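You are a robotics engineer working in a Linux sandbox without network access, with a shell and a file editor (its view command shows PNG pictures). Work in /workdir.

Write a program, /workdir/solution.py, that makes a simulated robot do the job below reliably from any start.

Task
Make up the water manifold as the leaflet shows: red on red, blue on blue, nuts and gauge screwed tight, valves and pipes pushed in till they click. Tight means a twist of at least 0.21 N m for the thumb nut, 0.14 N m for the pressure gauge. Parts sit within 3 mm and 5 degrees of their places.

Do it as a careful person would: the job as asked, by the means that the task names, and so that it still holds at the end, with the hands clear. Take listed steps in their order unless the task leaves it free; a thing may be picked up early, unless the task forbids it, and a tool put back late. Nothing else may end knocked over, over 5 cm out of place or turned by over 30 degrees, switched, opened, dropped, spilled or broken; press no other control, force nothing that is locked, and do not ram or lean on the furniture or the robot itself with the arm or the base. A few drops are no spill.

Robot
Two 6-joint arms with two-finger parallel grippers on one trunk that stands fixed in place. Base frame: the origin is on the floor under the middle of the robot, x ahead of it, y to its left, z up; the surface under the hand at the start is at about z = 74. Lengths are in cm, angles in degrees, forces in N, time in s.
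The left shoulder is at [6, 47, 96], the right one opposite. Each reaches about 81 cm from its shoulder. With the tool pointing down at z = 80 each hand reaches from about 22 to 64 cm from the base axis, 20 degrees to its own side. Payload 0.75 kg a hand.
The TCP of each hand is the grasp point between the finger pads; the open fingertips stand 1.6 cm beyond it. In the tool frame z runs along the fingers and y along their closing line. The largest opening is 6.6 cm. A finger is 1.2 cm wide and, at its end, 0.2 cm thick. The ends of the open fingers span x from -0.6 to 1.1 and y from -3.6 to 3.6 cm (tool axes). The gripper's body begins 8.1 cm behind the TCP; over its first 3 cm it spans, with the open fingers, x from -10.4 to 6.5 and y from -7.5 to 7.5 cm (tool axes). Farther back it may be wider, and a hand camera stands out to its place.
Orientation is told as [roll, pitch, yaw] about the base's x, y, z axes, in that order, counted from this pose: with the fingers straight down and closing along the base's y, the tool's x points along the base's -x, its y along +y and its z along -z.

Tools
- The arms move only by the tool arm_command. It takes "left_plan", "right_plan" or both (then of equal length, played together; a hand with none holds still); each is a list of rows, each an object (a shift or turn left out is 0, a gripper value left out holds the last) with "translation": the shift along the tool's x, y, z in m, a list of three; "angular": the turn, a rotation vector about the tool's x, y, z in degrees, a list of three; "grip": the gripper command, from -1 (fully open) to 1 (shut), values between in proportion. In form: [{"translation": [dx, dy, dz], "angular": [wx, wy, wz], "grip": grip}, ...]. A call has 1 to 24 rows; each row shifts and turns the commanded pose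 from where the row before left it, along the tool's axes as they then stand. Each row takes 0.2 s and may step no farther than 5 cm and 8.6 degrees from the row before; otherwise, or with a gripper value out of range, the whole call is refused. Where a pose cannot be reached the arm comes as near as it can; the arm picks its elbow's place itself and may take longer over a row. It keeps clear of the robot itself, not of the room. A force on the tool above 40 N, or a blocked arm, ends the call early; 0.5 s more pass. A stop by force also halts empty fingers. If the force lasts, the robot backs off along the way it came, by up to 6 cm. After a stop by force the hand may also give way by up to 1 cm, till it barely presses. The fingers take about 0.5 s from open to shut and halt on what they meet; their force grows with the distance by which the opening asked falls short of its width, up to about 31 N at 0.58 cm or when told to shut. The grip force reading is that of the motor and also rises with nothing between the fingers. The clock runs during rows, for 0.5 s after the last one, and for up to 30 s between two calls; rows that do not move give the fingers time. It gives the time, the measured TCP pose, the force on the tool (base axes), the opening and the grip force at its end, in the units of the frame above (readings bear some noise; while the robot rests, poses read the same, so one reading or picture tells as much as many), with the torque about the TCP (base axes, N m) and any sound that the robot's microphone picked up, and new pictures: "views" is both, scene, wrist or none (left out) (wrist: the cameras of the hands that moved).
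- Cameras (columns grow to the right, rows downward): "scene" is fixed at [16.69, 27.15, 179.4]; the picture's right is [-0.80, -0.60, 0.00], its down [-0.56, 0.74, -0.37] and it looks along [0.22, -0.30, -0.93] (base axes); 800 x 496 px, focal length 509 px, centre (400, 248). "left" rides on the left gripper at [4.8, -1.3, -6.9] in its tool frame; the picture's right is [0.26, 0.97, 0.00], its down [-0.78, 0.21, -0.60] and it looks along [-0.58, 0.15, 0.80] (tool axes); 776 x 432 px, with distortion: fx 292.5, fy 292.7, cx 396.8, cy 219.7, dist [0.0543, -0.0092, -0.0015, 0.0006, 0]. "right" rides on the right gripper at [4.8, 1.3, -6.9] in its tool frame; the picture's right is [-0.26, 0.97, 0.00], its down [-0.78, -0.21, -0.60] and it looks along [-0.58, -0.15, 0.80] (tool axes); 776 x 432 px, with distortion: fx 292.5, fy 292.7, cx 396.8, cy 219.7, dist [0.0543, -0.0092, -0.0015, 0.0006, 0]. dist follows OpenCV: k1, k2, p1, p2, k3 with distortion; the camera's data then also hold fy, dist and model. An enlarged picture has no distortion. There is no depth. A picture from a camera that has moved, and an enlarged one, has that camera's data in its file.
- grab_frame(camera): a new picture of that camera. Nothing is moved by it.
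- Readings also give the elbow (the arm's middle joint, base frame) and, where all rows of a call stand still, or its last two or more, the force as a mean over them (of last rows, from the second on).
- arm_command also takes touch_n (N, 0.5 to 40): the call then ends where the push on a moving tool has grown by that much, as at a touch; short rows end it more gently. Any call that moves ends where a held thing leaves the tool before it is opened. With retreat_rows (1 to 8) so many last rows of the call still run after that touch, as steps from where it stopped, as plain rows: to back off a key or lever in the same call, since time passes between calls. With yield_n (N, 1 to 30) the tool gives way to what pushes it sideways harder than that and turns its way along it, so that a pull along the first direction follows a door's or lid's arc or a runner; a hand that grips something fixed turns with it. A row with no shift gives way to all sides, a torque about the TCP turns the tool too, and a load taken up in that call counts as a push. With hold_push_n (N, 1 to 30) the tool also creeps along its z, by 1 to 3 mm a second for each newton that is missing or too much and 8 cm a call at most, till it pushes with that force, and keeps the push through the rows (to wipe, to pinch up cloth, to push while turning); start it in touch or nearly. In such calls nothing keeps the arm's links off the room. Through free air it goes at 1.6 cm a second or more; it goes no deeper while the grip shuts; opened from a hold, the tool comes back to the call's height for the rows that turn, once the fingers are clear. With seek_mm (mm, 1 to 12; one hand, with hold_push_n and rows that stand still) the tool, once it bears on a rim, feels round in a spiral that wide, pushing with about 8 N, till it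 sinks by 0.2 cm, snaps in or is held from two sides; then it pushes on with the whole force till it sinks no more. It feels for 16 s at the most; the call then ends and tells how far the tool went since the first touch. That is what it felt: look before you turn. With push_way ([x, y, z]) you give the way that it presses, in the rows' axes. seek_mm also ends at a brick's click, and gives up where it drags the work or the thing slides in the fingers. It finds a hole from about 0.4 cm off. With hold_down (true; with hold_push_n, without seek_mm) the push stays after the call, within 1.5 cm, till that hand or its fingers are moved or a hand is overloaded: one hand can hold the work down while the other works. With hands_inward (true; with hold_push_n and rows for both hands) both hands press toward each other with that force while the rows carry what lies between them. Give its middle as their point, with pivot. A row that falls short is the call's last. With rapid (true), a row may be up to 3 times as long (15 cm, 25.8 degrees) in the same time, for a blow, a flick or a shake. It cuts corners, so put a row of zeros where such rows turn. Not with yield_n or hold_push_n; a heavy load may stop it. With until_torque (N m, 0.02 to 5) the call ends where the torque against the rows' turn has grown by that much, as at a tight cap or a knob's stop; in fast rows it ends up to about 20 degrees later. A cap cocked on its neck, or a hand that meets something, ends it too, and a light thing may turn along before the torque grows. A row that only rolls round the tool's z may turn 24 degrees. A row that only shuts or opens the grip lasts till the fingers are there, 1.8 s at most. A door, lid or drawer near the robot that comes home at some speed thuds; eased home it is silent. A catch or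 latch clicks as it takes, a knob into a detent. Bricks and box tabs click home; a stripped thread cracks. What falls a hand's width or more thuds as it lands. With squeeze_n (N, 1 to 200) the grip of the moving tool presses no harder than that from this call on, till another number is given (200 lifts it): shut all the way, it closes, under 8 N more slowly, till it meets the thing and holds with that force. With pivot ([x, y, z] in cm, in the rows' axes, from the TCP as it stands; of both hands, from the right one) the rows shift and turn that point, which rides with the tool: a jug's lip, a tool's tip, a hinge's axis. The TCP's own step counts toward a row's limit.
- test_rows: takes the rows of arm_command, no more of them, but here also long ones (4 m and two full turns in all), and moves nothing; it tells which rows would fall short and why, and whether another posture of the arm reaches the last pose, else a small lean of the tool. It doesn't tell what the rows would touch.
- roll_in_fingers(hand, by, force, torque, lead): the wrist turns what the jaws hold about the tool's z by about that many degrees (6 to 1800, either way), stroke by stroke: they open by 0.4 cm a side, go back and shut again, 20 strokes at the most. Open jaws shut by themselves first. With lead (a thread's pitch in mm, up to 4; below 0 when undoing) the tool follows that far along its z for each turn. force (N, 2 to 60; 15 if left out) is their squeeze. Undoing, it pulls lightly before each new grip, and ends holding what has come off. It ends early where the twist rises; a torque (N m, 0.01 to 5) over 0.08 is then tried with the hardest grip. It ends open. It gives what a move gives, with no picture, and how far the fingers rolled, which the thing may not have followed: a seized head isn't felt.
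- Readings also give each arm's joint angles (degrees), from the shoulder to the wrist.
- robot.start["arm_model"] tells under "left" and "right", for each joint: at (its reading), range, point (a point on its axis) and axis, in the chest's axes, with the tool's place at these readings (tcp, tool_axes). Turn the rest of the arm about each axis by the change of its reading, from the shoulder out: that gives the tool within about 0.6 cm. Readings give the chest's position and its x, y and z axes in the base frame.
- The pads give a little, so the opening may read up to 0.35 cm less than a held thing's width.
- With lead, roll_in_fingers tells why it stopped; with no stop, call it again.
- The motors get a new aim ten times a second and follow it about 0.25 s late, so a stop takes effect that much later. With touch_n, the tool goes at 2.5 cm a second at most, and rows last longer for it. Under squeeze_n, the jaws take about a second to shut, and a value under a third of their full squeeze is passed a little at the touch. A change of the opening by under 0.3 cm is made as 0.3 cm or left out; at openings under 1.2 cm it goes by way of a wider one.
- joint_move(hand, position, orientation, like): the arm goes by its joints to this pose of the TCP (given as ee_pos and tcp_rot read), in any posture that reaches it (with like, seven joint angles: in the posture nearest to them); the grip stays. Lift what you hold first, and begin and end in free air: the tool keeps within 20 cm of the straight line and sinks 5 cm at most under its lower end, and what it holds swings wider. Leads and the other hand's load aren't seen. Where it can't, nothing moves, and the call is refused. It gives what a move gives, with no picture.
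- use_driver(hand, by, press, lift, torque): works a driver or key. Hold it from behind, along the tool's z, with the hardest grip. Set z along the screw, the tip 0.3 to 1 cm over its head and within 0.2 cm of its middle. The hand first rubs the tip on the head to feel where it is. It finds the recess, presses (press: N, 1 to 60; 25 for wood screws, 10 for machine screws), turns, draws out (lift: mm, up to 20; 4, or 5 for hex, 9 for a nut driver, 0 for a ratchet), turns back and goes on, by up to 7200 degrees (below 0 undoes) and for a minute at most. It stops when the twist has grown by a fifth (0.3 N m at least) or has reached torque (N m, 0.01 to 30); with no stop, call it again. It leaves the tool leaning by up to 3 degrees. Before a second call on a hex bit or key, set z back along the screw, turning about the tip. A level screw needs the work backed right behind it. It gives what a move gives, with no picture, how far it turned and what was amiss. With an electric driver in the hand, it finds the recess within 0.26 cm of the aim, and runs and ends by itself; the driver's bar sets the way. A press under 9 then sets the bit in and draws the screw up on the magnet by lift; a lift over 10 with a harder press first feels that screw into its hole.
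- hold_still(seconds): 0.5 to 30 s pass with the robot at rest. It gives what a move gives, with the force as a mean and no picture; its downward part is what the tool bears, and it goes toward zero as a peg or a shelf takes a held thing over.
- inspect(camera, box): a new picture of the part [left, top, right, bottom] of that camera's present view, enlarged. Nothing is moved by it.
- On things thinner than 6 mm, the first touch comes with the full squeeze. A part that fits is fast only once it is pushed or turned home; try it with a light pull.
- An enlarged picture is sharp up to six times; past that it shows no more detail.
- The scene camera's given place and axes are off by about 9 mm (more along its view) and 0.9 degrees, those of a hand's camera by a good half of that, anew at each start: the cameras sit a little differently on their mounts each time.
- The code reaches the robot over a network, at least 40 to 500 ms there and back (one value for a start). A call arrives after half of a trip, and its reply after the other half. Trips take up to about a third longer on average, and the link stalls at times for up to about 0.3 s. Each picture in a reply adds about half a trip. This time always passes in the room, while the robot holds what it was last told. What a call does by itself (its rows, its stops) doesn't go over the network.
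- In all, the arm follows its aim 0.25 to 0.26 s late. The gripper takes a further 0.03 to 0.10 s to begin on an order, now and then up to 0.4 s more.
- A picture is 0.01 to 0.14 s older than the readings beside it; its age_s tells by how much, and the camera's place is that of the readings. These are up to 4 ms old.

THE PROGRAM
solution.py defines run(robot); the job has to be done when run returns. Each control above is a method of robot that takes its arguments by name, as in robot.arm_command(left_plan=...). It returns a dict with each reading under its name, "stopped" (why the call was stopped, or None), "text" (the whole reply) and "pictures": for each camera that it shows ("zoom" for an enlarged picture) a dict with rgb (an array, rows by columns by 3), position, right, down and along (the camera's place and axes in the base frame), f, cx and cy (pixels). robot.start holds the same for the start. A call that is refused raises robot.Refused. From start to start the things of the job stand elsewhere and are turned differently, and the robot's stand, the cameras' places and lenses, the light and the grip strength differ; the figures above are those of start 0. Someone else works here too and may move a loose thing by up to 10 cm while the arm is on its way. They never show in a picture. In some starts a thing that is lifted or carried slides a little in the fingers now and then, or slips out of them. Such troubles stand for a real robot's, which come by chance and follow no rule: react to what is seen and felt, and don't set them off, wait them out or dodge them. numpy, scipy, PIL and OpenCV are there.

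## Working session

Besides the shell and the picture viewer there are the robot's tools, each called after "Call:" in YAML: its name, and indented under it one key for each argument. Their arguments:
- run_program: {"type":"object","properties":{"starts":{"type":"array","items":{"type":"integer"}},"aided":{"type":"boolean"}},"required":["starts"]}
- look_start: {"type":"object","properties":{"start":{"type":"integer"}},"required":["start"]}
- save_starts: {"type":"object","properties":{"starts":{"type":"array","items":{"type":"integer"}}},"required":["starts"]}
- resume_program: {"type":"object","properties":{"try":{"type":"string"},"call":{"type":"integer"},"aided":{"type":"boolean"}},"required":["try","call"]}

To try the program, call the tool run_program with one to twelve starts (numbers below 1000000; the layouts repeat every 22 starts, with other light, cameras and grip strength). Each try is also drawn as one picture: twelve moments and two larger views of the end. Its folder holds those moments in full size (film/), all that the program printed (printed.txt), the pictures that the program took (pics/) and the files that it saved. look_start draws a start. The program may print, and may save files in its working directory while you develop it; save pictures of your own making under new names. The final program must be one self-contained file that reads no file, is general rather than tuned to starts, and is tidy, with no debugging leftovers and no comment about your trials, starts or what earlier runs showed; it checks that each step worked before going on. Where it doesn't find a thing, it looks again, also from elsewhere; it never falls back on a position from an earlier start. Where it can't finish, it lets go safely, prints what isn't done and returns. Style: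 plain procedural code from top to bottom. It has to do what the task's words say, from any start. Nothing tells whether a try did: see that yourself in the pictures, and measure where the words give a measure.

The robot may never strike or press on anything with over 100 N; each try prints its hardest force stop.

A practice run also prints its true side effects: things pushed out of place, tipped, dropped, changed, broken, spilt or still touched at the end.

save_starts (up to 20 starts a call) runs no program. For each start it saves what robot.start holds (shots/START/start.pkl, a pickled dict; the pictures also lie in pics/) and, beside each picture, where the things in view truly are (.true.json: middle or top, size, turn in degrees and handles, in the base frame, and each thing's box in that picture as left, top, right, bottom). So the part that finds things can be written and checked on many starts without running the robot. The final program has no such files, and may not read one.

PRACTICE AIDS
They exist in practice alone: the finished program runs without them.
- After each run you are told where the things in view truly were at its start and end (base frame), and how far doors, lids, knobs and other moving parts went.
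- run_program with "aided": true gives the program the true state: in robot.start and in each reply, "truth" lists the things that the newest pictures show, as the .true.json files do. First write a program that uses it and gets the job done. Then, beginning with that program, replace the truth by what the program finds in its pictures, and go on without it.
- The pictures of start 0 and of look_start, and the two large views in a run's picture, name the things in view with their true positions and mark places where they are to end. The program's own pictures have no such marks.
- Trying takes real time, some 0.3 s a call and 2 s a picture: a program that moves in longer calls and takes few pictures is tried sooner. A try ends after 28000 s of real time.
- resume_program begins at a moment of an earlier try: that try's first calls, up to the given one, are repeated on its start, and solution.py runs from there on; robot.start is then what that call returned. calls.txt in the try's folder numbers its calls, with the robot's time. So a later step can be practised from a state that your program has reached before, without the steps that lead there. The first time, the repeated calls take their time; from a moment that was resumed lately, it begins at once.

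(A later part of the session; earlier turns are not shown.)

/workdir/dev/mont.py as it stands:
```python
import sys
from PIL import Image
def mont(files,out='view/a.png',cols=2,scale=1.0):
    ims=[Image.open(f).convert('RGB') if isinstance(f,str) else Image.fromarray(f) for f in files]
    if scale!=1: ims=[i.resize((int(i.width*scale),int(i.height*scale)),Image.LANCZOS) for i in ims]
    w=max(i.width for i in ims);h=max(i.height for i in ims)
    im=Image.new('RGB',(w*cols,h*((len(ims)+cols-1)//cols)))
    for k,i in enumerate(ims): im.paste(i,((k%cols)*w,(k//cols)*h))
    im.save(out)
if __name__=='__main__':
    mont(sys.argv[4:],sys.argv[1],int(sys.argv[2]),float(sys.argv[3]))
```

Call:
run_program:
  starts: [48,223,53,49,52,54,56,58,60,61,62,66]
  aided: true

```text
start 48: the program ran to its end; ended at 1951 s after 1006 calls; force stops 0; side effects: none; picture: runs/033_start48/film.png
truly, at the start (base frame, cm): manifold backboard middle [44.8, 17.7, 78.3], turned 12.0 degrees; hot header middle [46.9, 56.3, 79.4], turned -4.0 degrees; clamp bar middle [53.1, 44.3, 77.0], turned -4.0 degrees; cold header middle [47.2, -24.0, 79.4], turned 0.0 degrees; clamp bar middle [54.2, -12.5, 77.0], turned 0.0 degrees; shutoff valve middle [32.4, 40.3, 78.2], turned -94.0 degrees; branch pipe middle [33.5, 47.2, 79.3], turned -94.0 degrees; shutoff valve middle [38.9, 39.8, 78.2], turned -94.0 degrees; branch pipe middle [40.0, 46.7, 79.3], turned -94.0 degrees; shutoff valve middle [45.4, 39.3, 78.2], turned -94.0 degrees; branch pipe middle [46.5, 46.3, 79.3], turned -94.0 degrees; thumb nut middle [59.5, 46.3, 77.2], turned -94.0 degrees; shutoff valve middle [31.2, 0.3, 76.4], turned 10.0 degrees; branch pipe middle [34.5, -14.0, 79.3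], turned -90.0 degrees; shutoff valve middle [40.4, -7.0, 78.2], turned -90.0 degrees; branch pipe middle [41.0, -14.0, 79.3], turned -90.0 degrees
truly, at the end (base frame, cm): manifold backboard middle [33.0, 14.8, 78.3], turned 88.0 degrees; hot header middle [38.6, 15.3, 79.0], turned 88.0 degrees; clamp bar middle [33.5, 27.6, 80.8], turned 88.0 degrees; cold header middle [27.6, 15.7, 79.0], turned 88.0 degrees; clamp bar middle [32.7, 2.1, 80.8], turned -92.0 degrees; shutoff valve middle [39.5, 23.3, 83.8], turned 91.0 degrees; branch pipe middle [38.9, 23.3, 90.5], turned 0.0 degrees; shutoff valve middle [39.3, 17.5, 83.8], turned 91.0 degrees; branch pipe middle [38.7, 17.5, 90.5], turned 0.0 degrees; shutoff valve middle [39.1, 11.7, 83.8], turned 90.0 degrees; branch pipe middle [38.5, 11.7, 90.5], turned -2.0 degrees; thumb nut middle [33.5, 27.6, 82.2], turned 176.0 degrees; shutoff valve middle [28.3, 17.9, 83.8], turned 89.0 degrees; branch pipe middle [28.0, 24.1, 90.5], turned -151.0 degrees; shutoff valve middle [28.5, 23.8, 83.8], turned 85.0 degrees; branch pipe middle [27.6, 12.3, 90.5], turned -109.0 degrees
The manifold is made up.
cpu 272 0 setbacks:

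start 223: the program ran to its end; ended at 2487 s after 1133 calls; force stops 0; side effects: none; picture: runs/033_start223/film.png
truly, at the start (base frame, cm): manifold backboard middle [48.6, 15.4, 78.3], turned -91.0 degrees; hot header middle [46.4, 55.8, 79.4], turned -4.0 degrees; clamp bar middle [52.6, 43.8, 77.0], turned -4.0 degrees; cold header middle [45.1, -25.6, 79.4], turned -3.0 degrees; clamp bar middle [52.8, -14.5, 77.0], turned -3.0 degrees; shutoff valve middle [31.9, 39.8, 78.2], turned -94.0 degrees; branch pipe middle [33.0, 46.7, 79.3], turned -94.0 degrees; shutoff valve middle [38.4, 39.3, 78.2], turned -94.0 degrees; branch pipe middle [39.5, 46.2, 79.3], turned -94.0 degrees; shutoff valve middle [44.9, 38.8, 78.2], turned -94.0 degrees; branch pipe middle [46.0, 45.8, 79.3], turned -94.0 degrees; thumb nut middle [59.0, 45.8, 77.2], turned -94.0 degrees; shutoff valve middle [32.8, -7.8, 78.2], turned -93.0 degrees; branch pipe middle [33.0, -14.9, 79.3], turned -93.0 degrees; shutoff valve middle [39.3, -8.2, 78.2], turned -93.0 degrees; branch pipe middle [39.5, -15.2, 79.3], turned -93.0 degrees
truly, at the end (base frame, cm): manifold backboard middle [39.4, 12.5, 78.3], turned -168.0 degrees; hot header middle [37.5, 17.7, 79.0], turned -168.0 degrees; clamp bar middle [51.9, 15.2, 80.8], turned -168.0 degrees; cold header middle [39.9, 7.0, 79.0], turned -168.0 degrees; clamp bar middle [26.9, 9.7, 80.8], turned 13.0 degrees; shutoff valve middle [29.6, 16.5, 83.8], turned -166.0 degrees; branch pipe middle [29.8, 15.9, 90.5], turned 105.0 degrees; shutoff valve middle [35.3, 17.8, 83.8], turned -167.0 degrees; branch pipe middle [35.4, 17.1, 90.5], turned 104.0 degrees; shutoff valve middle [40.9, 19.0, 83.8],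 turned -167.0 degrees; branch pipe middle [41.1, 18.4, 90.5], turned 103.0 degrees; thumb nut middle [51.9, 15.2, 82.2], turned -51.0 degrees; shutoff valve middle [37.7, 7.1, 83.8], turned -170.0 degrees; branch pipe middle [32.1, 5.3, 90.5], turned -123.0 degrees; shutoff valve middle [43.3, 8.3, 83.8], turned -171.0 degrees; branch pipe middle [37.8, 6.6, 90.5], turned 158.0 degrees
The manifold is made up.
cpu 335 3 setbacks: #149 the red header is not where it was; #656 the blue valve is not where it was; #684 no way to carry the blue valve was found

start 53: the program ran to its end; ended at 2335 s after 1103 calls; force stops 1, the hardest at 40 N; side effects: none; picture: runs/033_start53/film.png
truly, at the start (base frame, cm): manifold backboard middle [47.9, 4.3, 78.3], turned -89.0 degrees; hot header middle [48.7, 47.8, 79.4], turned -1.0 degrees; clamp bar middle [55.4, 36.2, 77.0], turned -1.0 degrees; cold header middle [44.6, -34.7, 79.4], turned 0.0 degrees; clamp bar middle [51.7, -23.2, 77.0], turned 0.0 degrees; shutoff valve middle [32.7, 21.9, 75.1], turned -93.0 degrees; branch pipe middle [35.8, 38.1, 79.3], turned -91.0 degrees; shutoff valve middle [41.5, 31.0, 78.2], turned -91.0 degrees; branch pipe middle [42.2, 38.0, 79.3], turned -91.0 degrees; shutoff valve middle [48.0, 30.8, 78.2], turned -91.0 degrees; branch pipe middle [48.7, 37.8, 79.3], turned -91.0 degrees; thumb nut middle [61.8, 38.5, 77.2], turned -91.0 degrees; shutoff valve middle [31.4, -17.6, 78.2], turned -90.0 degrees; branch pipe middle [32.0, -24.6, 79.3], turned -90.0 degrees; shutoff valve middle [32.2, -8.1, 75.1], turned -81.0 degrees; branch pipe middle [38.5, -24.6, 79.3], turned -90.0 degrees
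truly, at the end (base frame, cm): manifold backboard middle [35.4, 4.9, 78.3], turned -101.0 degrees; hot header middle [29.8, 5.3, 79.0], turned -101.0 degrees; clamp bar middle [37.9, 17.5, 80.8], turned 79.0 degrees; cold header middle [40.6, 3.2, 79.0], turned -101.0 degrees; clamp bar middle [32.9, -7.7, 80.8], turned 79.0 degrees; shutoff valve middle [28.8, 3.2, 83.8], turned -100.0 degrees; branch pipe middle [28.3, -2.5, 90.5], turned 6.0 degrees; shutoff valve middle [27.7, -2.4, 83.8], turned -101.0 degrees; branch pipe middle [29.4, 3.2, 90.5], turned 171.0 degrees; shutoff valve middle [30.0, 8.9, 83.8], turned -101.0 degrees; branch pipe middle [30.6, 8.9, 90.5], turned 171.0 degrees; thumb nut middle [37.8, 17.5, 82.2], turned -44.0 degrees; shutoff valve middle [38.5, -4.5, 83.8], turned -102.0 degrees; branch pipe middle [39.1, -4.7, 90.5], turned 169.0 degrees; shutoff valve middle [40.8, 6.9, 83.8], turned -101.0 degrees; branch pipe middle [40.2, 1.1, 90.5], turned -135.0 degrees
The manifold is made up.
cpu 269 1 setbacks: #726 the blue valve is not home

start 49: the program ran to its end; ended at 1235 s after 531 calls; force stops 0; side effects: none; picture: runs/033_start49/film.png
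truly, at the start (base frame, cm): manifold backboard middle [49.7, -2.4, 78.3], turned -84.0 degrees; hot header middle [46.8, 38.0, 79.4], turned -1.0 degrees; clamp bar middle [53.7, 26.4, 77.0], turned -1.0 degrees; cold header middle [46.2, -45.1, 79.4], turned -2.0 degrees; clamp bar middle [53.5, -33.9, 77.0], turned -2.0 degrees; shutoff valve middle [33.3, 21.1, 78.2], turned -91.0 degrees; branch pipe middle [34.0, 28.1, 79.3], turned -91.0 degrees; shutoff valve middle [39.8, 21.1, 78.2], turned -91.0 degrees; branch pipe middle [40.5, 28.1, 79.3], turned -91.0 degrees; shutoff valve middle [31.0, 12.7, 75.1], turned -111.0 degrees; branch pipe middle [47.0, 28.0, 79.3], turned -91.0 degrees; thumb nut middle [60.0, 28.9, 77.2], turned -91.0 degrees; shutoff valve middle [33.4, -27.7, 78.2], turned -92.0 degrees; branch pipe middle [33.8, -34.8, 79.3], turned -92.0 degrees; shutoff valve middle [39.9, -27.9, 78.2], turned -92.0 degrees; branch pipe middle [40.3, -35.0, 79.3], turned -92.0 degrees
truly, at the end (base frame, cm): manifold backboard middle [39.0, -1.8, 78.3], turned -90.0 degrees; hot header middle [33.5, -2.5, 79.0], turned -90.0 degrees; clamp bar middle [39.0, 10.9, 80.8], turned 90.0 degrees; cold header middle [44.5, -2.5, 79.0], turned -90.0 degrees; clamp bar middle [53.5, -33.9, 77.0], turned -2.0 degrees; shutoff valve middle [33.3, 21.1, 78.2], turned -91.0 degrees; branch pipe middle [34.0, 28.1, 79.3], turned -91.0 degrees; shutoff valve middle [39.8, 21.1, 78.2], turned -91.0 degrees; branch pipe middle [40.5, 28.1, 79.3], turned -91.0 degrees; shutoff valve middle [46.4, 20.9, 78.2], turned -89.0 degrees; branch pipe middle [47.0, 28.0, 79.3], turned -91.0 degrees; thumb nut middle [60.0, 28.9, 77.2], turned -91.0 degrees; shutoff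 valve middle [33.4, -27.7, 78.2], turned -92.0 degrees; branch pipe middle [33.8, -34.8, 79.3], turned -92.0 degrees; shutoff valve middle [39.9, -27.9, 78.2], turned -92.0 degrees; branch pipe middle [40.3, -35.0, 79.3], turned -92.0 degrees
Not done: bar, nut, nut, gauge, red valve, red valve, red valve, blue valve, blue valve, blue valve, red pipe, red pipe, red pipe, blue pipe, blue pip
cpu 498 12 setbacks: #40 the bar is not where it was; #75 the bar is not where it was; #104 the bar is not where it was; #361 the bar is not where it was; #384 the bar is not where it was

start 52: the program ran to its end; ended at 2119 s after 938 calls; force stops 0; side effects: none; picture: runs/033_start52/film.png
truly, at the start (base frame, cm): manifold backboard middle [43.2, 6.5, 78.3], turned 90.0 degrees; hot header middle [47.1, 47.5, 79.4], turned 4.0 degrees; clamp bar middle [54.9, 36.6, 77.0], turned 4.0 degrees; cold header middle [47.5, -35.0, 79.4], turned 6.0 degrees; clamp bar middle [53.1, -22.8, 77.0], turned 6.0 degrees; shutoff valve middle [35.0, 29.7, 78.2], turned -86.0 degrees; branch pipe middle [35.1, 36.7, 79.3], turned -86.0 degrees; shutoff valve middle [41.5, 30.1, 78.2], turned -86.0 degrees; branch pipe middle [41.6, 37.1, 79.3], turned -86.0 degrees; shutoff valve middle [48.0, 30.6, 78.2], turned -86.0 degrees; branch pipe middle [48.1, 37.6, 79.3], turned -86.0 degrees; thumb nut middle [61.0, 39.5, 77.2], turned -86.0 degrees; shutoff valve middle [32.4, -19.6, 78.2], turned -84.0 degrees; branch pipe middle [33.7, -26.5, 79.3], turned -84.0 degrees; shutoff valve middle [38.8, -18.9, 78.2], turned -84.0 degrees; branch pipe middle [40.2, -25.8, 79.3], turned -84.0 degrees
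truly, at the end (base frame, cm): manifold backboard middle [37.8, 5.4, 78.3], turned 108.0 degrees; hot header middle [42.8, 7.8, 79.0], turned 108.0 degrees; clamp bar middle [33.7, 17.5, 80.8], turned 108.0 degrees; cold header middle [32.3, 4.3, 79.0], turned 108.0 degrees; clamp bar middle [41.8, -6.7, 80.8], turned 109.0 degrees; shutoff valve middle [44.4, 4.5, 83.8], turned 109.0 degrees; branch pipe middle [42.1, 9.8, 90.5], turned 4.0 degrees; shutoff valve middle [40.9, 15.6, 83.8], turned 109.0 degrees; branch pipe middle [40.3, 15.4, 90.5], turned 19.0 degrees; shutoff valve middle [42.7, 10.1, 83.8], turned 109.0 degrees; branch pipe middle [43.9, 4.4, 90.5], turned 94.0 degrees; thumb nut middle [33.8, 17.5, 82.2], turned 50.0 degrees; shutoff valve middle [30.5, 12.1, 83.8], turned 102.0 degrees; branch pipe middle [30.0, 12.1, 90.5], turned -173.0 degrees; shutoff valve middle [32.2, 6.7, 83.8], turned 114.0 degrees; branch pipe middle [33.4, 0.9, 90.5], turned 111.0 degrees
The manifold is made up.
cpu 216 1 setbacks: #844 the blue pipe is not seen in the hand

start 54: the program ran to its end; ended at 2024 s after 1110 calls; force stops 0; side effects: none; picture: runs/033_start54/film.png
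truly, at the start (base frame, cm): manifold backboard middle [48.0, -4.0, 78.3], turned -90.0 degrees; hot header middle [45.1, 37.5, 79.4], turned 4.0 degrees; clamp bar middle [52.9, 26.5, 77.0], turned 4.0 degrees; cold header middle [46.6, -44.1, 79.4], turned -1.0 degrees; clamp bar middle [53.8, -32.7, 77.0], turned -1.0 degrees; shutoff valve middle [33.2, 14.4, 75.1], turned 95.0 degrees; branch pipe middle [33.2, 26.6, 79.3], turned -86.0 degrees; shutoff valve middle [39.6, 20.0, 78.2], turned -86.0 degrees; branch pipe middle [39.6, 27.1, 79.3], turned -86.0 degrees; shutoff valve middle [46.0, 20.5, 78.2], turned -86.0 degrees; branch pipe middle [46.1, 27.5, 79.3], turned -86.0 degrees; thumb nut middle [59.0, 29.5, 77.2], turned -86.0 degrees; shutoff valve middle [33.5, -26.9, 78.2], turned -91.0 degrees; branch pipe middle [34.0, -33.9, 79.3], turned -91.0 degrees; shutoff valve middle [32.2, -20.2, 75.1], turned 66.0 degrees; branch pipe middle [40.5, -34.0, 79.3], turned -91.0 degrees
truly, at the end (base frame, cm): manifold backboard middle [35.3, -2.4, 78.3], turned -93.0 degrees; hot header middle [29.8, -2.9, 79.0], turned -93.0 degrees; clamp bar middle [36.0, 10.4, 80.8], turned 87.0 degrees; cold header middle [40.8, -3.3, 79.0], turned -93.0 degrees; clamp bar middle [34.6, -15.1, 80.8], turned -93.0 degrees; shutoff valve middle [28.8, -10.8, 83.8], turned -92.0 degrees; branch pipe middle [29.4, -10.8, 90.5], turned 117.0 degrees; shutoff valve middle [29.1, -5.0, 83.8], turned -92.0 degrees; branch pipe middle [30.0, 0.8, 90.5], turned 0.0 degrees; shutoff valve middle [29.4, 0.8, 83.8], turned -91.0 degrees; branch pipe middle [29.8, -5.0, 90.5], turned -93.0 degrees; thumb nut middle [36.0, 10.4, 82.2], turned -42.0 degrees; shutoff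 valve middle [40.1, -5.4, 83.8], turned -95.0 degrees; branch pipe middle [40.7, -5.5, 90.5], turned 172.0 degrees; shutoff valve middle [39.8, -11.2, 83.8], turned -93.0 degrees; branch pipe middle [40.4, -11.3, 90.5], turned 179.0 degrees
The manifold is made up.
cpu 282 1 setbacks: #743 the blue valve is not home

start 56: the program ran to its end; ended at 84 s after 92 calls; force stops 0; side effects: none; picture: runs/033_start56/film.png
truly, at the start (base frame, cm): manifold backboard middle [50.8, -0.6, 78.3], turned -5.0 degrees; hot header middle [51.6, 49.0, 79.4], turned 7.0 degrees; clamp bar middle [59.9, 38.4, 77.0], turned 7.0 degrees; cold header middle [49.9, -35.4, 79.4], turned -5.0 degrees; clamp bar middle [57.9, -24.5, 77.0], turned -5.0 degrees; shutoff valve middle [40.4, 30.5, 78.2], turned -83.0 degrees; branch pipe middle [40.2, 37.5, 79.3], turned -83.0 degrees; shutoff valve middle [46.9, 31.3, 78.2], turned -83.0 degrees; branch pipe middle [46.6, 38.3, 79.3], turned -83.0 degrees; shutoff valve middle [59.5, 22.4, 75.1], turned -90.0 degrees; branch pipe middle [53.1, 39.1, 79.3], turned -83.0 degrees; thumb nut middle [65.9, 41.6, 77.2], turned -83.0 degrees; shutoff valve middle [38.2, -17.2, 78.2], turned -95.0 degrees; branch pipe middle [38.2, -24.3, 79.3], turned -95.0 degrees; shutoff valve middle [44.7, -17.8, 78.2], turned -95.0 degrees; branch pipe middle [44.7, -24.8, 79.3], turned -95.0 degrees
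truly, at the end (base frame, cm): manifold backboard middle [50.8, -0.6, 78.3], turned -5.0 degrees; hot header middle [51.6, 49.0, 79.4], turned 7.0 degrees; clamp bar middle [59.9, 38.4, 77.0], turned 7.0 degrees; cold header middle [49.9, -35.4, 79.4], turned -5.0 degrees; clamp bar middle [57.9, -24.5, 77.0], turned -5.0 degrees; shutoff valve middle [40.4, 30.5, 78.2], turned -83.0 degrees; branch pipe middle [40.2, 37.5, 79.3], turned -83.0 degrees; shutoff valve middle [46.9, 31.3, 78.2], turned -83.0 degrees; branch pipe middle [46.6, 38.3, 79.3], turned -83.0 degrees; shutoff valve middle [59.5, 22.4, 75.1], turned -90.0 degrees; branch pipe middle [53.1, 39.1, 79.3], turned -83.0 degrees; thumb nut middle [65.9, 41.6, 77.2], turned -83.0 degrees; shutoff valve middle [38.2, -17.2, 78.2], turned -95.0 degrees; branch pipe middle [38.2, -24.3, 79.3], turned -95.0 degrees; shutoff valve middle [44.7, -17.8, 78.2], turned -95.0 degrees; branch pipe middle [44.7, -24.8, 79.3], turned -95.0 degrees
Not done: red header, blue header, bar, bar, nut, nut, gauge, red valve, red valve, red valve, blue valve, blue valve, blue valve, red pipe, red pipe,
cpu 43 9 setbacks: #12 the trays are not seen; #22 the trays are not seen; #32 the trays are not seen; #42 the trays are not seen; #52 the trays are not seen

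start 58: the program ran to its end; ended at 2484 s after 1185 calls; force stops 2, the hardest at 53 N; side effects: none; picture: runs/033_start58/film.png
truly, at the start (base frame, cm): manifold backboard middle [47.3, 4.6, 78.3], turned 172.0 degrees; hot header middle [47.6, 40.0, 79.4], turned -6.0 degrees; clamp bar middle [53.4, 27.8, 77.0], turned -6.0 degrees; cold header middle [47.8, -39.9, 79.4], turned 0.0 degrees; clamp bar middle [54.9, -28.5, 77.0], turned 0.0 degrees; shutoff valve middle [32.6, 24.4, 78.2], turned -96.0 degrees; branch pipe middle [34.0, 31.3, 79.3], turned -96.0 degrees; shutoff valve middle [39.1, 23.8, 78.2], turned -96.0 degrees; branch pipe middle [40.4, 30.7, 79.3], turned -96.0 degrees; shutoff valve middle [45.6, 23.1, 78.2], turned -96.0 degrees; branch pipe middle [46.9, 30.0, 79.3], turned -96.0 degrees; thumb nut middle [59.9, 29.6, 77.2], turned -96.0 degrees; shutoff valve middle [34.6, -22.8, 78.2], turned -90.0 degrees; branch pipe middle [35.2, -29.8, 79.3], turned -90.0 degrees; shutoff valve middle [41.1, -22.8, 78.2], turned -90.0 degrees; branch pipe middle [41.7, -29.8, 79.3], turned -90.0 degrees
truly, at the end (base frame, cm): manifold backboard middle [35.2, 0.0, 78.3], turned -103.0 degrees; hot header middle [29.7, 0.6, 79.0], turned -103.0 degrees; clamp bar middle [38.0, 12.6, 80.8], turned 78.0 degrees; cold header middle [40.4, -1.8, 79.0], turned -102.0 degrees; clamp bar middle [32.5, -12.4, 80.8], turned 77.0 degrees; shutoff valve middle [29.9, 4.2, 83.8], turned -100.0 degrees; branch pipe middle [28.0, -7.2, 90.5], turned 78.0 degrees; shutoff valve middle [28.6, -1.4, 83.8], turned -103.0 degrees; branch pipe middle [29.2, -1.6, 90.5], turned 3.0 degrees; shutoff valve middle [27.4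, -7.1, 83.8], turned -104.0 degrees; branch pipe middle [30.5, 4.0, 90.5], turned 171.0 degrees; thumb nut middle [37.9, 12.5, 82.2], turned -45.0 degrees; shutoff valve middle [38.1, -9.5, 83.8], turned -103.0 degrees; branch pipe middle [38.8, -9.6, 90.5], turned -13.0 degrees; shutoff valve middle [39.4, -3.8, 83.8], turned -103.0 degrees; branch pipe middle [40.1, -3.9, 90.5], turned 167.0 degrees
The manifold is made up.
cpu 272 2 setbacks: #651 the blue valve slipped out of the fingers; #892 the red valve is not home

start 60: the program ran to its end; ended at 2445 s after 1073 calls; force stops 0; side effects: none; picture: runs/033_start60/film.png
truly, at the start (base frame, cm): manifold backboard middle [48.4, 6.6, 78.3], turned -91.0 degrees; hot header middle [48.0, 46.2, 79.4], turned -1.0 degrees; clamp bar middle [54.9, 34.6, 77.0], turned -1.0 degrees; cold header middle [47.2, -34.0, 79.4], turned 0.0 degrees; clamp bar middle [54.2, -22.5, 77.0], turned 0.0 degrees; shutoff valve middle [34.5, 29.3, 78.2], turned -91.0 degrees; branch pipe middle [35.2, 36.3, 79.3], turned -91.0 degrees; shutoff valve middle [41.0, 29.3, 78.2], turned -91.0 degrees; branch pipe middle [41.7, 36.3, 79.3], turned -91.0 degrees; shutoff valve middle [47.5, 29.2, 78.2], turned -91.0 degrees; branch pipe middle [48.2, 36.2, 79.3], turned -91.0 degrees; thumb nut middle [61.2, 37.1, 77.2], turned -91.0 degrees; shutoff valve middle [33.0, -10.3, 75.1], turned 112.0 degrees; branch pipe middle [34.5, -24.0, 79.3], turned -90.0 degrees; shutoff valve middle [40.4, -17.0, 78.2], turned -90.0 degrees; branch pipe middle [41.0, -24.0, 79.3], turned -90.0 degrees
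truly, at the end (base frame, cm): manifold backboard middle [36.3, 6.1, 78.3], turned -101.0 degrees; hot header middle [30.8, 6.4, 79.0], turned -101.0 degrees; clamp bar middle [38.8, 18.7, 80.8], turned 79.0 degrees; cold header middle [41.6, 4.4, 79.0], turned -101.0 degrees; clamp bar middle [33.9, -6.4, 80.8], turned -101.0 degrees; shutoff valve middle [29.8, 4.4, 83.8], turned -100.0 degrees; branch pipe middle [29.2, -1.4, 90.5], turned -20.0 degrees; shutoff valve middle [28.6, -1.3, 83.8], turned -100.0 degrees; branch pipe middle [30.4, 4.3, 90.5], turned -27.0 degrees; shutoff valve middle [30.9, 10.0, 83.8], turned -101.0 degrees; branch pipe middle [31.5, 9.8, 90.5], turned 171.0 degrees; thumb nut middle [38.8, 18.6, 82.2], turned -36.0 degrees; shutoff valve middle [41.7, 8.0, 83.8], turned -101.0 degrees; branch pipe middle [42.3, 8.0, 90.5], turned 139.0 degrees; shutoff valve middle [39.4, -3.3, 83.8], turned -102.0 degrees; branch pipe middle [40.0, -3.4, 90.5], turned 168.0 degrees
The manifold is made up.
cpu 263 3 setbacks: #791 the blue pipe is not where it was; #811 the blue pipe is not where it was; #871 the blue pipe is not where it was

start 61: the program ran to its end; ended at 1932 s after 980 calls; force stops 0; side effects: none; picture: runs/033_start61/film.png
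truly, at the start (base frame, cm): manifold backboard middle [48.8, 10.8, 78.3], turned -93.0 degrees; hot header middle [46.0, 52.4, 79.4], turned -3.0 degrees; clamp bar middle [52.4, 40.5, 77.0], turned -3.0 degrees; cold header middle [46.2, -30.3, 79.4], turned -3.0 degrees; clamp bar middle [53.8, -19.2, 77.0], turned -3.0 degrees; shutoff valve middle [31.8, 36.1, 78.2], turned -93.0 degrees; branch pipe middle [32.8, 43.1, 79.3], turned -93.0 degrees; shutoff valve middle [38.3, 35.8, 78.2], turned -93.0 degrees; branch pipe middle [39.3, 42.7, 79.3], turned -93.0 degrees; shutoff valve middle [44.8, 35.4, 78.2], turned -93.0 degrees; branch pipe middle [45.7, 42.4, 79.3], turned -93.0 degrees; thumb nut middle [58.8, 42.7, 77.2], turned -93.0 degrees; shutoff valve middle [28.3, -3.1, 75.1], turned 169.0 degrees; branch pipe middle [34.0, -19.6, 79.3], turned -93.0 degrees; shutoff valve middle [40.3, -12.9, 78.2], turned -93.0 degrees; branch pipe middle [40.5, -20.0, 79.3], turned -93.0 degrees
truly, at the end (base frame, cm): manifold backboard middle [34.4, 9.7, 78.3], turned -102.0 degrees; hot header middle [28.9, 10.2, 79.0], turned -102.0 degrees; clamp bar middle [37.1, 22.2, 80.8], turned 78.0 degrees; cold header middle [39.7, 7.9, 79.0], turned -102.0 degrees; clamp bar middle [31.7, -2.7, 80.8], turned -102.0 degrees; shutoff valve middle [26.6, 2.5, 83.8], turned -100.0 degrees; branch pipe middle [27.2, 2.4, 90.5], turned -11.0 degrees; shutoff valve middle [27.8, 8.2, 83.8], turned -101.0 degrees; branch pipe middle [28.5, 8.1, 90.5], turned 171.0 degrees; shutoff valve middle [29.1, 13.9, 83.8], turned -101.0 degrees; branch pipe middle [29.7, 13.7, 90.5], turned 170.0 degrees; thumb nut middle [37.1, 22.3, 82.2], turned 142.0 degrees; shutoff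 valve middle [38.6, 5.9, 83.8], turned -101.0 degrees; branch pipe middle [39.3, 5.9, 90.5], turned 62.0 degrees; shutoff valve middle [39.8, 11.6, 83.8], turned -103.0 degrees; branch pipe middle [38.0, 0.1, 90.5], turned -30.0 degrees
The manifold is made up.
cpu 251 1 setbacks: #169 the red header is not where it was

start 62: the program ran to its end; ended at 2336 s after 1262 calls; force stops 5, the hardest at 47 N; side effects: none; picture: runs/033_start62/film.png
truly, at the start (base frame, cm): manifold backboard middle [57.0, -0.5, 78.3], turned -87.0 degrees; hot header middle [49.5, 43.0, 79.4], turned 3.0 degrees; clamp bar middle [57.1, 31.9, 77.0], turned 3.0 degrees; cold header middle [51.7, -39.7, 79.4], turned 2.0 degrees; clamp bar middle [58.3, -27.9, 77.0], turned 2.0 degrees; shutoff valve middle [37.0, 25.4, 78.2], turned -87.0 degrees; branch pipe middle [37.3, 32.4, 79.3], turned -87.0 degrees; shutoff valve middle [43.5, 25.7, 78.2], turned -87.0 degrees; branch pipe middle [43.8, 32.7, 79.3], turned -87.0 degrees; shutoff valve middle [50.0, 26.0, 78.2], turned -87.0 degrees; branch pipe middle [50.3, 33.0, 79.3], turned -87.0 degrees; thumb nut middle [63.2, 34.7, 77.2], turned -87.0 degrees; shutoff valve middle [35.5, -16.8, 77.8], turned -92.0 degrees; branch pipe middle [38.6, -30.1, 79.3], turned -88.0 degrees; shutoff valve middle [44.3, -22.9, 78.2], turned -88.0 degrees; branch pipe middle [45.1, -29.9, 79.3], turned -88.0 degrees
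truly, at the end (base frame, cm): manifold backboard middle [39.8, 1.1, 78.3], turned -94.0 degrees; hot header middle [34.3, 0.7, 79.0], turned -94.0 degrees; clamp bar middle [40.6, 13.8, 80.8], turned 86.0 degrees; cold header middle [45.2, 0.0, 79.0], turned -94.0 degrees; clamp bar middle [39.0, -11.7, 80.8], turned 87.0 degrees; shutoff valve middle [33.5, -1.5, 83.8], turned -92.0 degrees; branch pipe middle [33.7, -7.2, 90.5], turned 118.0 degrees; shutoff valve middle [33.9, 4.3, 83.8], turned -92.0 degrees; branch pipe middle [34.5, 4.3, 90.5], turned -2.0 degrees; shutoff valve middle [33.1, -7.2, 83.8], turned -94.0 degrees; branch pipe middle [34.1, -1.5, 90.5], turned -176.0 degrees; thumb nut middle [40.7, 13.8, 82.2], turned -172.0 degrees; shutoff valve middle [44.9, 3.6, 83.8], turned -94.0 degrees; branch pipe middle [44.7, -8.1, 90.5], turned 102.0 degrees; shutoff valve middle [44.1, -8.0, 83.8], turned -94.0 degrees; branch pipe middle [45.1, -2.2, 90.5], turned -131.0 degrees
The manifold is made up.
cpu 338 5 setbacks: #363 the nut is not where it was; #386 the nut is not where it was; #709 the blue valve is not seen in the hand; #713 the blue valve is not seen in the hand; #843 the blue valve slipped out of the fingers

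start 66: the program ran to its end; ended at 881 s after 408 calls; force stops 0; side effects: none; picture: runs/033_start66/film.png
truly, at the start (base frame, cm): manifold backboard middle [40.3, -0.4, 78.3], turned -89.0 degrees; hot header middle [46.8, 38.2, 79.4], turned 1.0 degrees; clamp bar middle [54.1, 26.9, 77.0], turned 1.0 degrees; cold header middle [45.3, -44.5, 79.4], turned -3.0 degrees; clamp bar middle [52.8, -33.3, 77.0], turned -3.0 degrees; shutoff valve middle [34.0, 20.9, 78.2], turned -89.0 degrees; branch pipe middle [34.4, 27.9, 79.3], turned -89.0 degrees; shutoff valve middle [40.5, 21.1, 78.2], turned -89.0 degrees; branch pipe middle [40.9, 28.1, 79.3], turned -89.0 degrees; shutoff valve middle [47.0, 21.2, 78.2], turned -89.0 degrees; branch pipe middle [47.4, 28.2, 79.3], turned -89.0 degrees; thumb nut middle [60.4, 29.6, 77.2], turned -89.0 degrees; shutoff valve middle [32.8, -26.9, 78.2], turned -93.0 degrees; branch pipe middle [33.1, -33.9, 79.3], turned -93.0 degrees; shutoff valve middle [39.3, -27.2, 78.2], turned -93.0 degrees; branch pipe middle [39.6, -34.2, 79.3], turned -93.0 degrees
truly, at the end (base frame, cm): manifold backboard middle [34.4, -2.0, 78.3], turned -86.0 degrees; hot header middle [28.9, -3.1, 79.0], turned -86.0 degrees; clamp bar middle [33.5, 10.7, 80.8], turned -86.0 degrees; cold header middle [40.0, -2.3, 79.0], turned -86.0 degrees; clamp bar middle [35.3, -14.7, 80.8], turned -86.0 degrees; shutoff valve middle [34.0, 20.9, 78.2], turned -89.0 degrees; branch pipe middle [34.4, 27.9, 79.3], turned -89.0 degrees; shutoff valve middle [40.5, 21.1, 78.2], turned -89.0 degrees; branch pipe middle [40.9, 28.1, 79.3], turned -89.0 degrees; shutoff valve middle [47.0, 21.2, 78.2], turned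 -89.0 degrees; branch pipe middle [47.4, 28.2, 79.3], turned -89.0 degrees; thumb nut middle [33.6, 6.1, 76.8], turned -2.0 degrees; shutoff valve middle [32.8, -26.9, 78.2], turned -93.0 degrees; branch pipe middle [33.1, -33.9, 79.3], turned -93.0 degrees; shutoff valve middle [39.3, -27.2, 78.2], turned -93.0 degrees; branch pipe middle [39.6, -34.2, 79.3], turned -93.0 degrees
Not done: nut, gauge, red valve, red valve, red valve, blue valve, blue valve, blue valve, red pipe, red pipe, red pipe, blue pipe, blue pipe, blue pi
cpu 215 10 setbacks: #65 the board gets no nearer to its place; #323 the nut is not where it was; #338 no way to carry the nut was found; #348 no way to carry the nut was found; #358 no way to carry the nut was found
```

```bash
cd /workdir; diff -rq src /tmp/src_033; cat dev/vy.py | head -30; python3 dev/vy.py 033 2>&1 | cut -c1-200 | tail -30
```

```text
import pickle,sys,glob,re,numpy as np
for d in sorted(sum([glob.glob(f'/workdir/runs/{p}*') for p in sys.argv[1:]],[])):
    log=pickle.load(open(d+'/log.pkl','rb')); board=None; hist={}
    for n,(name,k,r) in enumerate(log,1):
        T=r.get('truth') or []
        board=next((t for t in T if 'board' in t['name']),board)
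        for t in T:
            if 'valve' in t['name'] and abs(t['foot_top_z'][0]-80)<.25:
                a=np.radians(board['yaw']); o=np.subtract(t['centre'],board['centre'])
                key=(round((o[0]*np.cos(a)+o[1]*np.sin(a)+2.9)/5.8),int(-o[0]*np.sin(a)+o[1]*np.cos(a)>0))
                e=int((t['yaw']-board['yaw']+180)%360-180); h=hist.setdefault(key,[])
                if not h or h[-1][1]!=e: h.append((n,e))
    L=open(d+'/debug.txt').read()
    puts=[(int(m[1]),float(m[2].split()[-1])) for m in re.finditer(r'#(\d+) \S+ == put \w+ valve \w+ \[(.*?)\]',L)]
    sw=[(int(m[1]),float(m[2])) for m in re.finditer(r'#(\d+) \S+ swivel (\S+)',L)]
    if hist: print(d[14:])
    for key,h in sorted(hist.items(),key=lambda kv:kv[1][0]):
        p=min([q for q in puts if q[0]>=h[0][0]] or [(0,0)])
        print('  ',key,h[:7],'| swivel',[s for s in sw if p[0]-16<s[0]<=p[0]],'put',p)
   (2, 1) [(738, 6), (774, 7), (776, 1), (778, 0)] | swivel [(740, -1.03)] put (743, 6.96)
   (1, 0) [(824, 1)] | swivel [(826, -0.07)] put (829, 1.45)
   (2, 0) [(865, -2), (868, 0), (870, 1)] | swivel [(867, -2.77), (869, -1.38), (871, -1.04)] put (875, -0.54)
033_start58
   (1, 1) [(727, 0)] | swivel [(729, -0.4)] put (732, -1.9)
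   (1, 0) [(776, 2), (779, 0)] | swivel [(778, 2.86), (780, 0.67)] put (783, 0.55)
   (2, 1) [(817, 0)] | swivel [(819, 0.59)] put (822, 0.34)
   (0, 0) [(855, 2), (1120, 3)] | swivel [(857, 0.1)] put (860, 0.23)
   (2, 0) [(887, 2), (923, -1)] | swivel [(889, 0.4)] put (892, 3.57)
033_start60
   (2, 1) [(636, -1)] | swivel [(638, 0.67)] put (641, 1.57)
   (0, 1) [(673, 0)] | swivel [(675, -0.71)] put (678, 0.61)
   (2, 0) [(716, 1)] | swivel [(719, 0.05)] put (722, 1.95)
   (1, 0) [(749, 1)] | swivel [(751, -0.12)] put (754, 0.1)
   (0, 0) [(779, 0)] | swivel [(781, 0.76)] put (784, 1.9)
033_start61
   (1, 1) [(631, 1)] | swivel [(633, -0.4)] put (636, -1.06)
   (0, 1) [(670, -5), (671, -6), (675, -3), (677, -1)] | swivel [(672, -4.72), (674, -5.09), (676, -2.67), (678, -0.5)] put (681, -1.05)
   (2, 0) [(704, 2)] | swivel [(706, 0.15)] put (709, -0.83)
   (1, 0) [(736, 1)] | swivel [(738, -0.14)] put (741, -1.58)
   (0, 0) [(763, 1)] | swivel [(765, 0.2)] put (768, -0.14)
033_start62
   (4, 0) [(45, 91)] | swivel [(668, -0.56)] put (671, 3.01)
   (5, 0) [(754, -66)] | swivel [] put (824, 0.87)
   (5, 1) [(755, -129)] | swivel [] put (824, 0.87)
   (0, 1) [(789, 1), (791, 2), (818, 1), (819, 0)] | swivel [] put (824, 0.87)
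   (2, 1) [(914, 0)] | swivel [(916, 1.18)] put (919, 1.88)
   (1, 0) [(954, 2)] | swivel [(956, 0.31)] put (959, 2.51)
   (0, 0) [(987, 2)] | swivel [(989, 0.35)] put (992, -0.45)
   (2, 0) [(1018, -3), (1019, -4), (1021, -3), (1025, -1), (1027, 0)] | swivel [(1020, -3.69), (1022, -3.97), (1024, -4.37), (1026, -2.0), (1028, -0.78)] put (1031, 0.29)
```

```bash
cd /workdir && head -20 runs/033_start56/debug.txt | cut -c1-160; ls runs/033_start56/pics | head -8; python3 dev/mont.py view/a.png 2 1 runs/033_start56/pics/000_scene.png $(ls runs/033_start56/pics/*scene.png | sed -n 2p) $(ls runs/033_start49/pics/*scene.png | sed -n 2p) $(ls runs/033_start66/pics/*scene.png | tail -1)
```

```text
#12 6s trial board True None 252.71 225.00 0.48 [49.1   2.13 74.  ] [0. 0. 1.]
#12 6s trial red tray True None 111.67 194.44 0.50 [49.64 51.05 74.  ] [0. 0. 1.]
#12 6s trial blue tray False None 19.72 265.61 0.37 [ 47.12 -32.1   74.  ] [0. 0. 1.]
#12 6s == SETBACK the trays are not seen
#22 6s trial blue tray False None 23.30 265.61 0.37 [ 47.13 -32.09  74.  ] [0. 0. 1.]
#22 6s == SETBACK the trays are not seen
#32 6s trial blue tray False None 21.04 265.61 0.37 [ 47.12 -32.09  74.  ] [0. 0. 1.]
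#32 6s == SETBACK the trays are not seen
#42 6s trial blue tray False None 21.95 265.61 0.37 [ 47.12 -32.1   74.  ] [0. 0. 1.]
#42 6s == SETBACK the trays are not seen
#52 6s trial blue tray False None 24.45 265.62 0.37 [ 47.11 -32.1   74.  ] [0. 0. 1.]
#52 6s == SETBACK the trays are not seen
#62 6s trial blue tray False None 20.58 265.60 0.37 [ 47.12 -32.09  74.  ] [0. 0. 1.]
#62 6s == SETBACK the trays are not seen
#72 6s trial blue tray False None 21.79 265.61 0.37 [ 47.12 -32.1   74.  ] [0. 0. 1.]
#72 6s == SETBACK the trays are not seen
#82 6s trial blue tray False None 24.56 265.61 0.37 [ 47.12 -32.1   74.  ] [0. 0. 1.]
#82 6s == SETBACK the trays are not seen
#92 6s trial blue tray False None 21.58 265.60 0.37 [ 47.13 -32.09  74.  ] [0. 0. 1.]
#92 6s == SETBACK the trays are not seen
000_left.json
000_left.png
000_right.json
000_right.png
000_scene.json
000_scene.png
004_scene.json
004_scene.png
```

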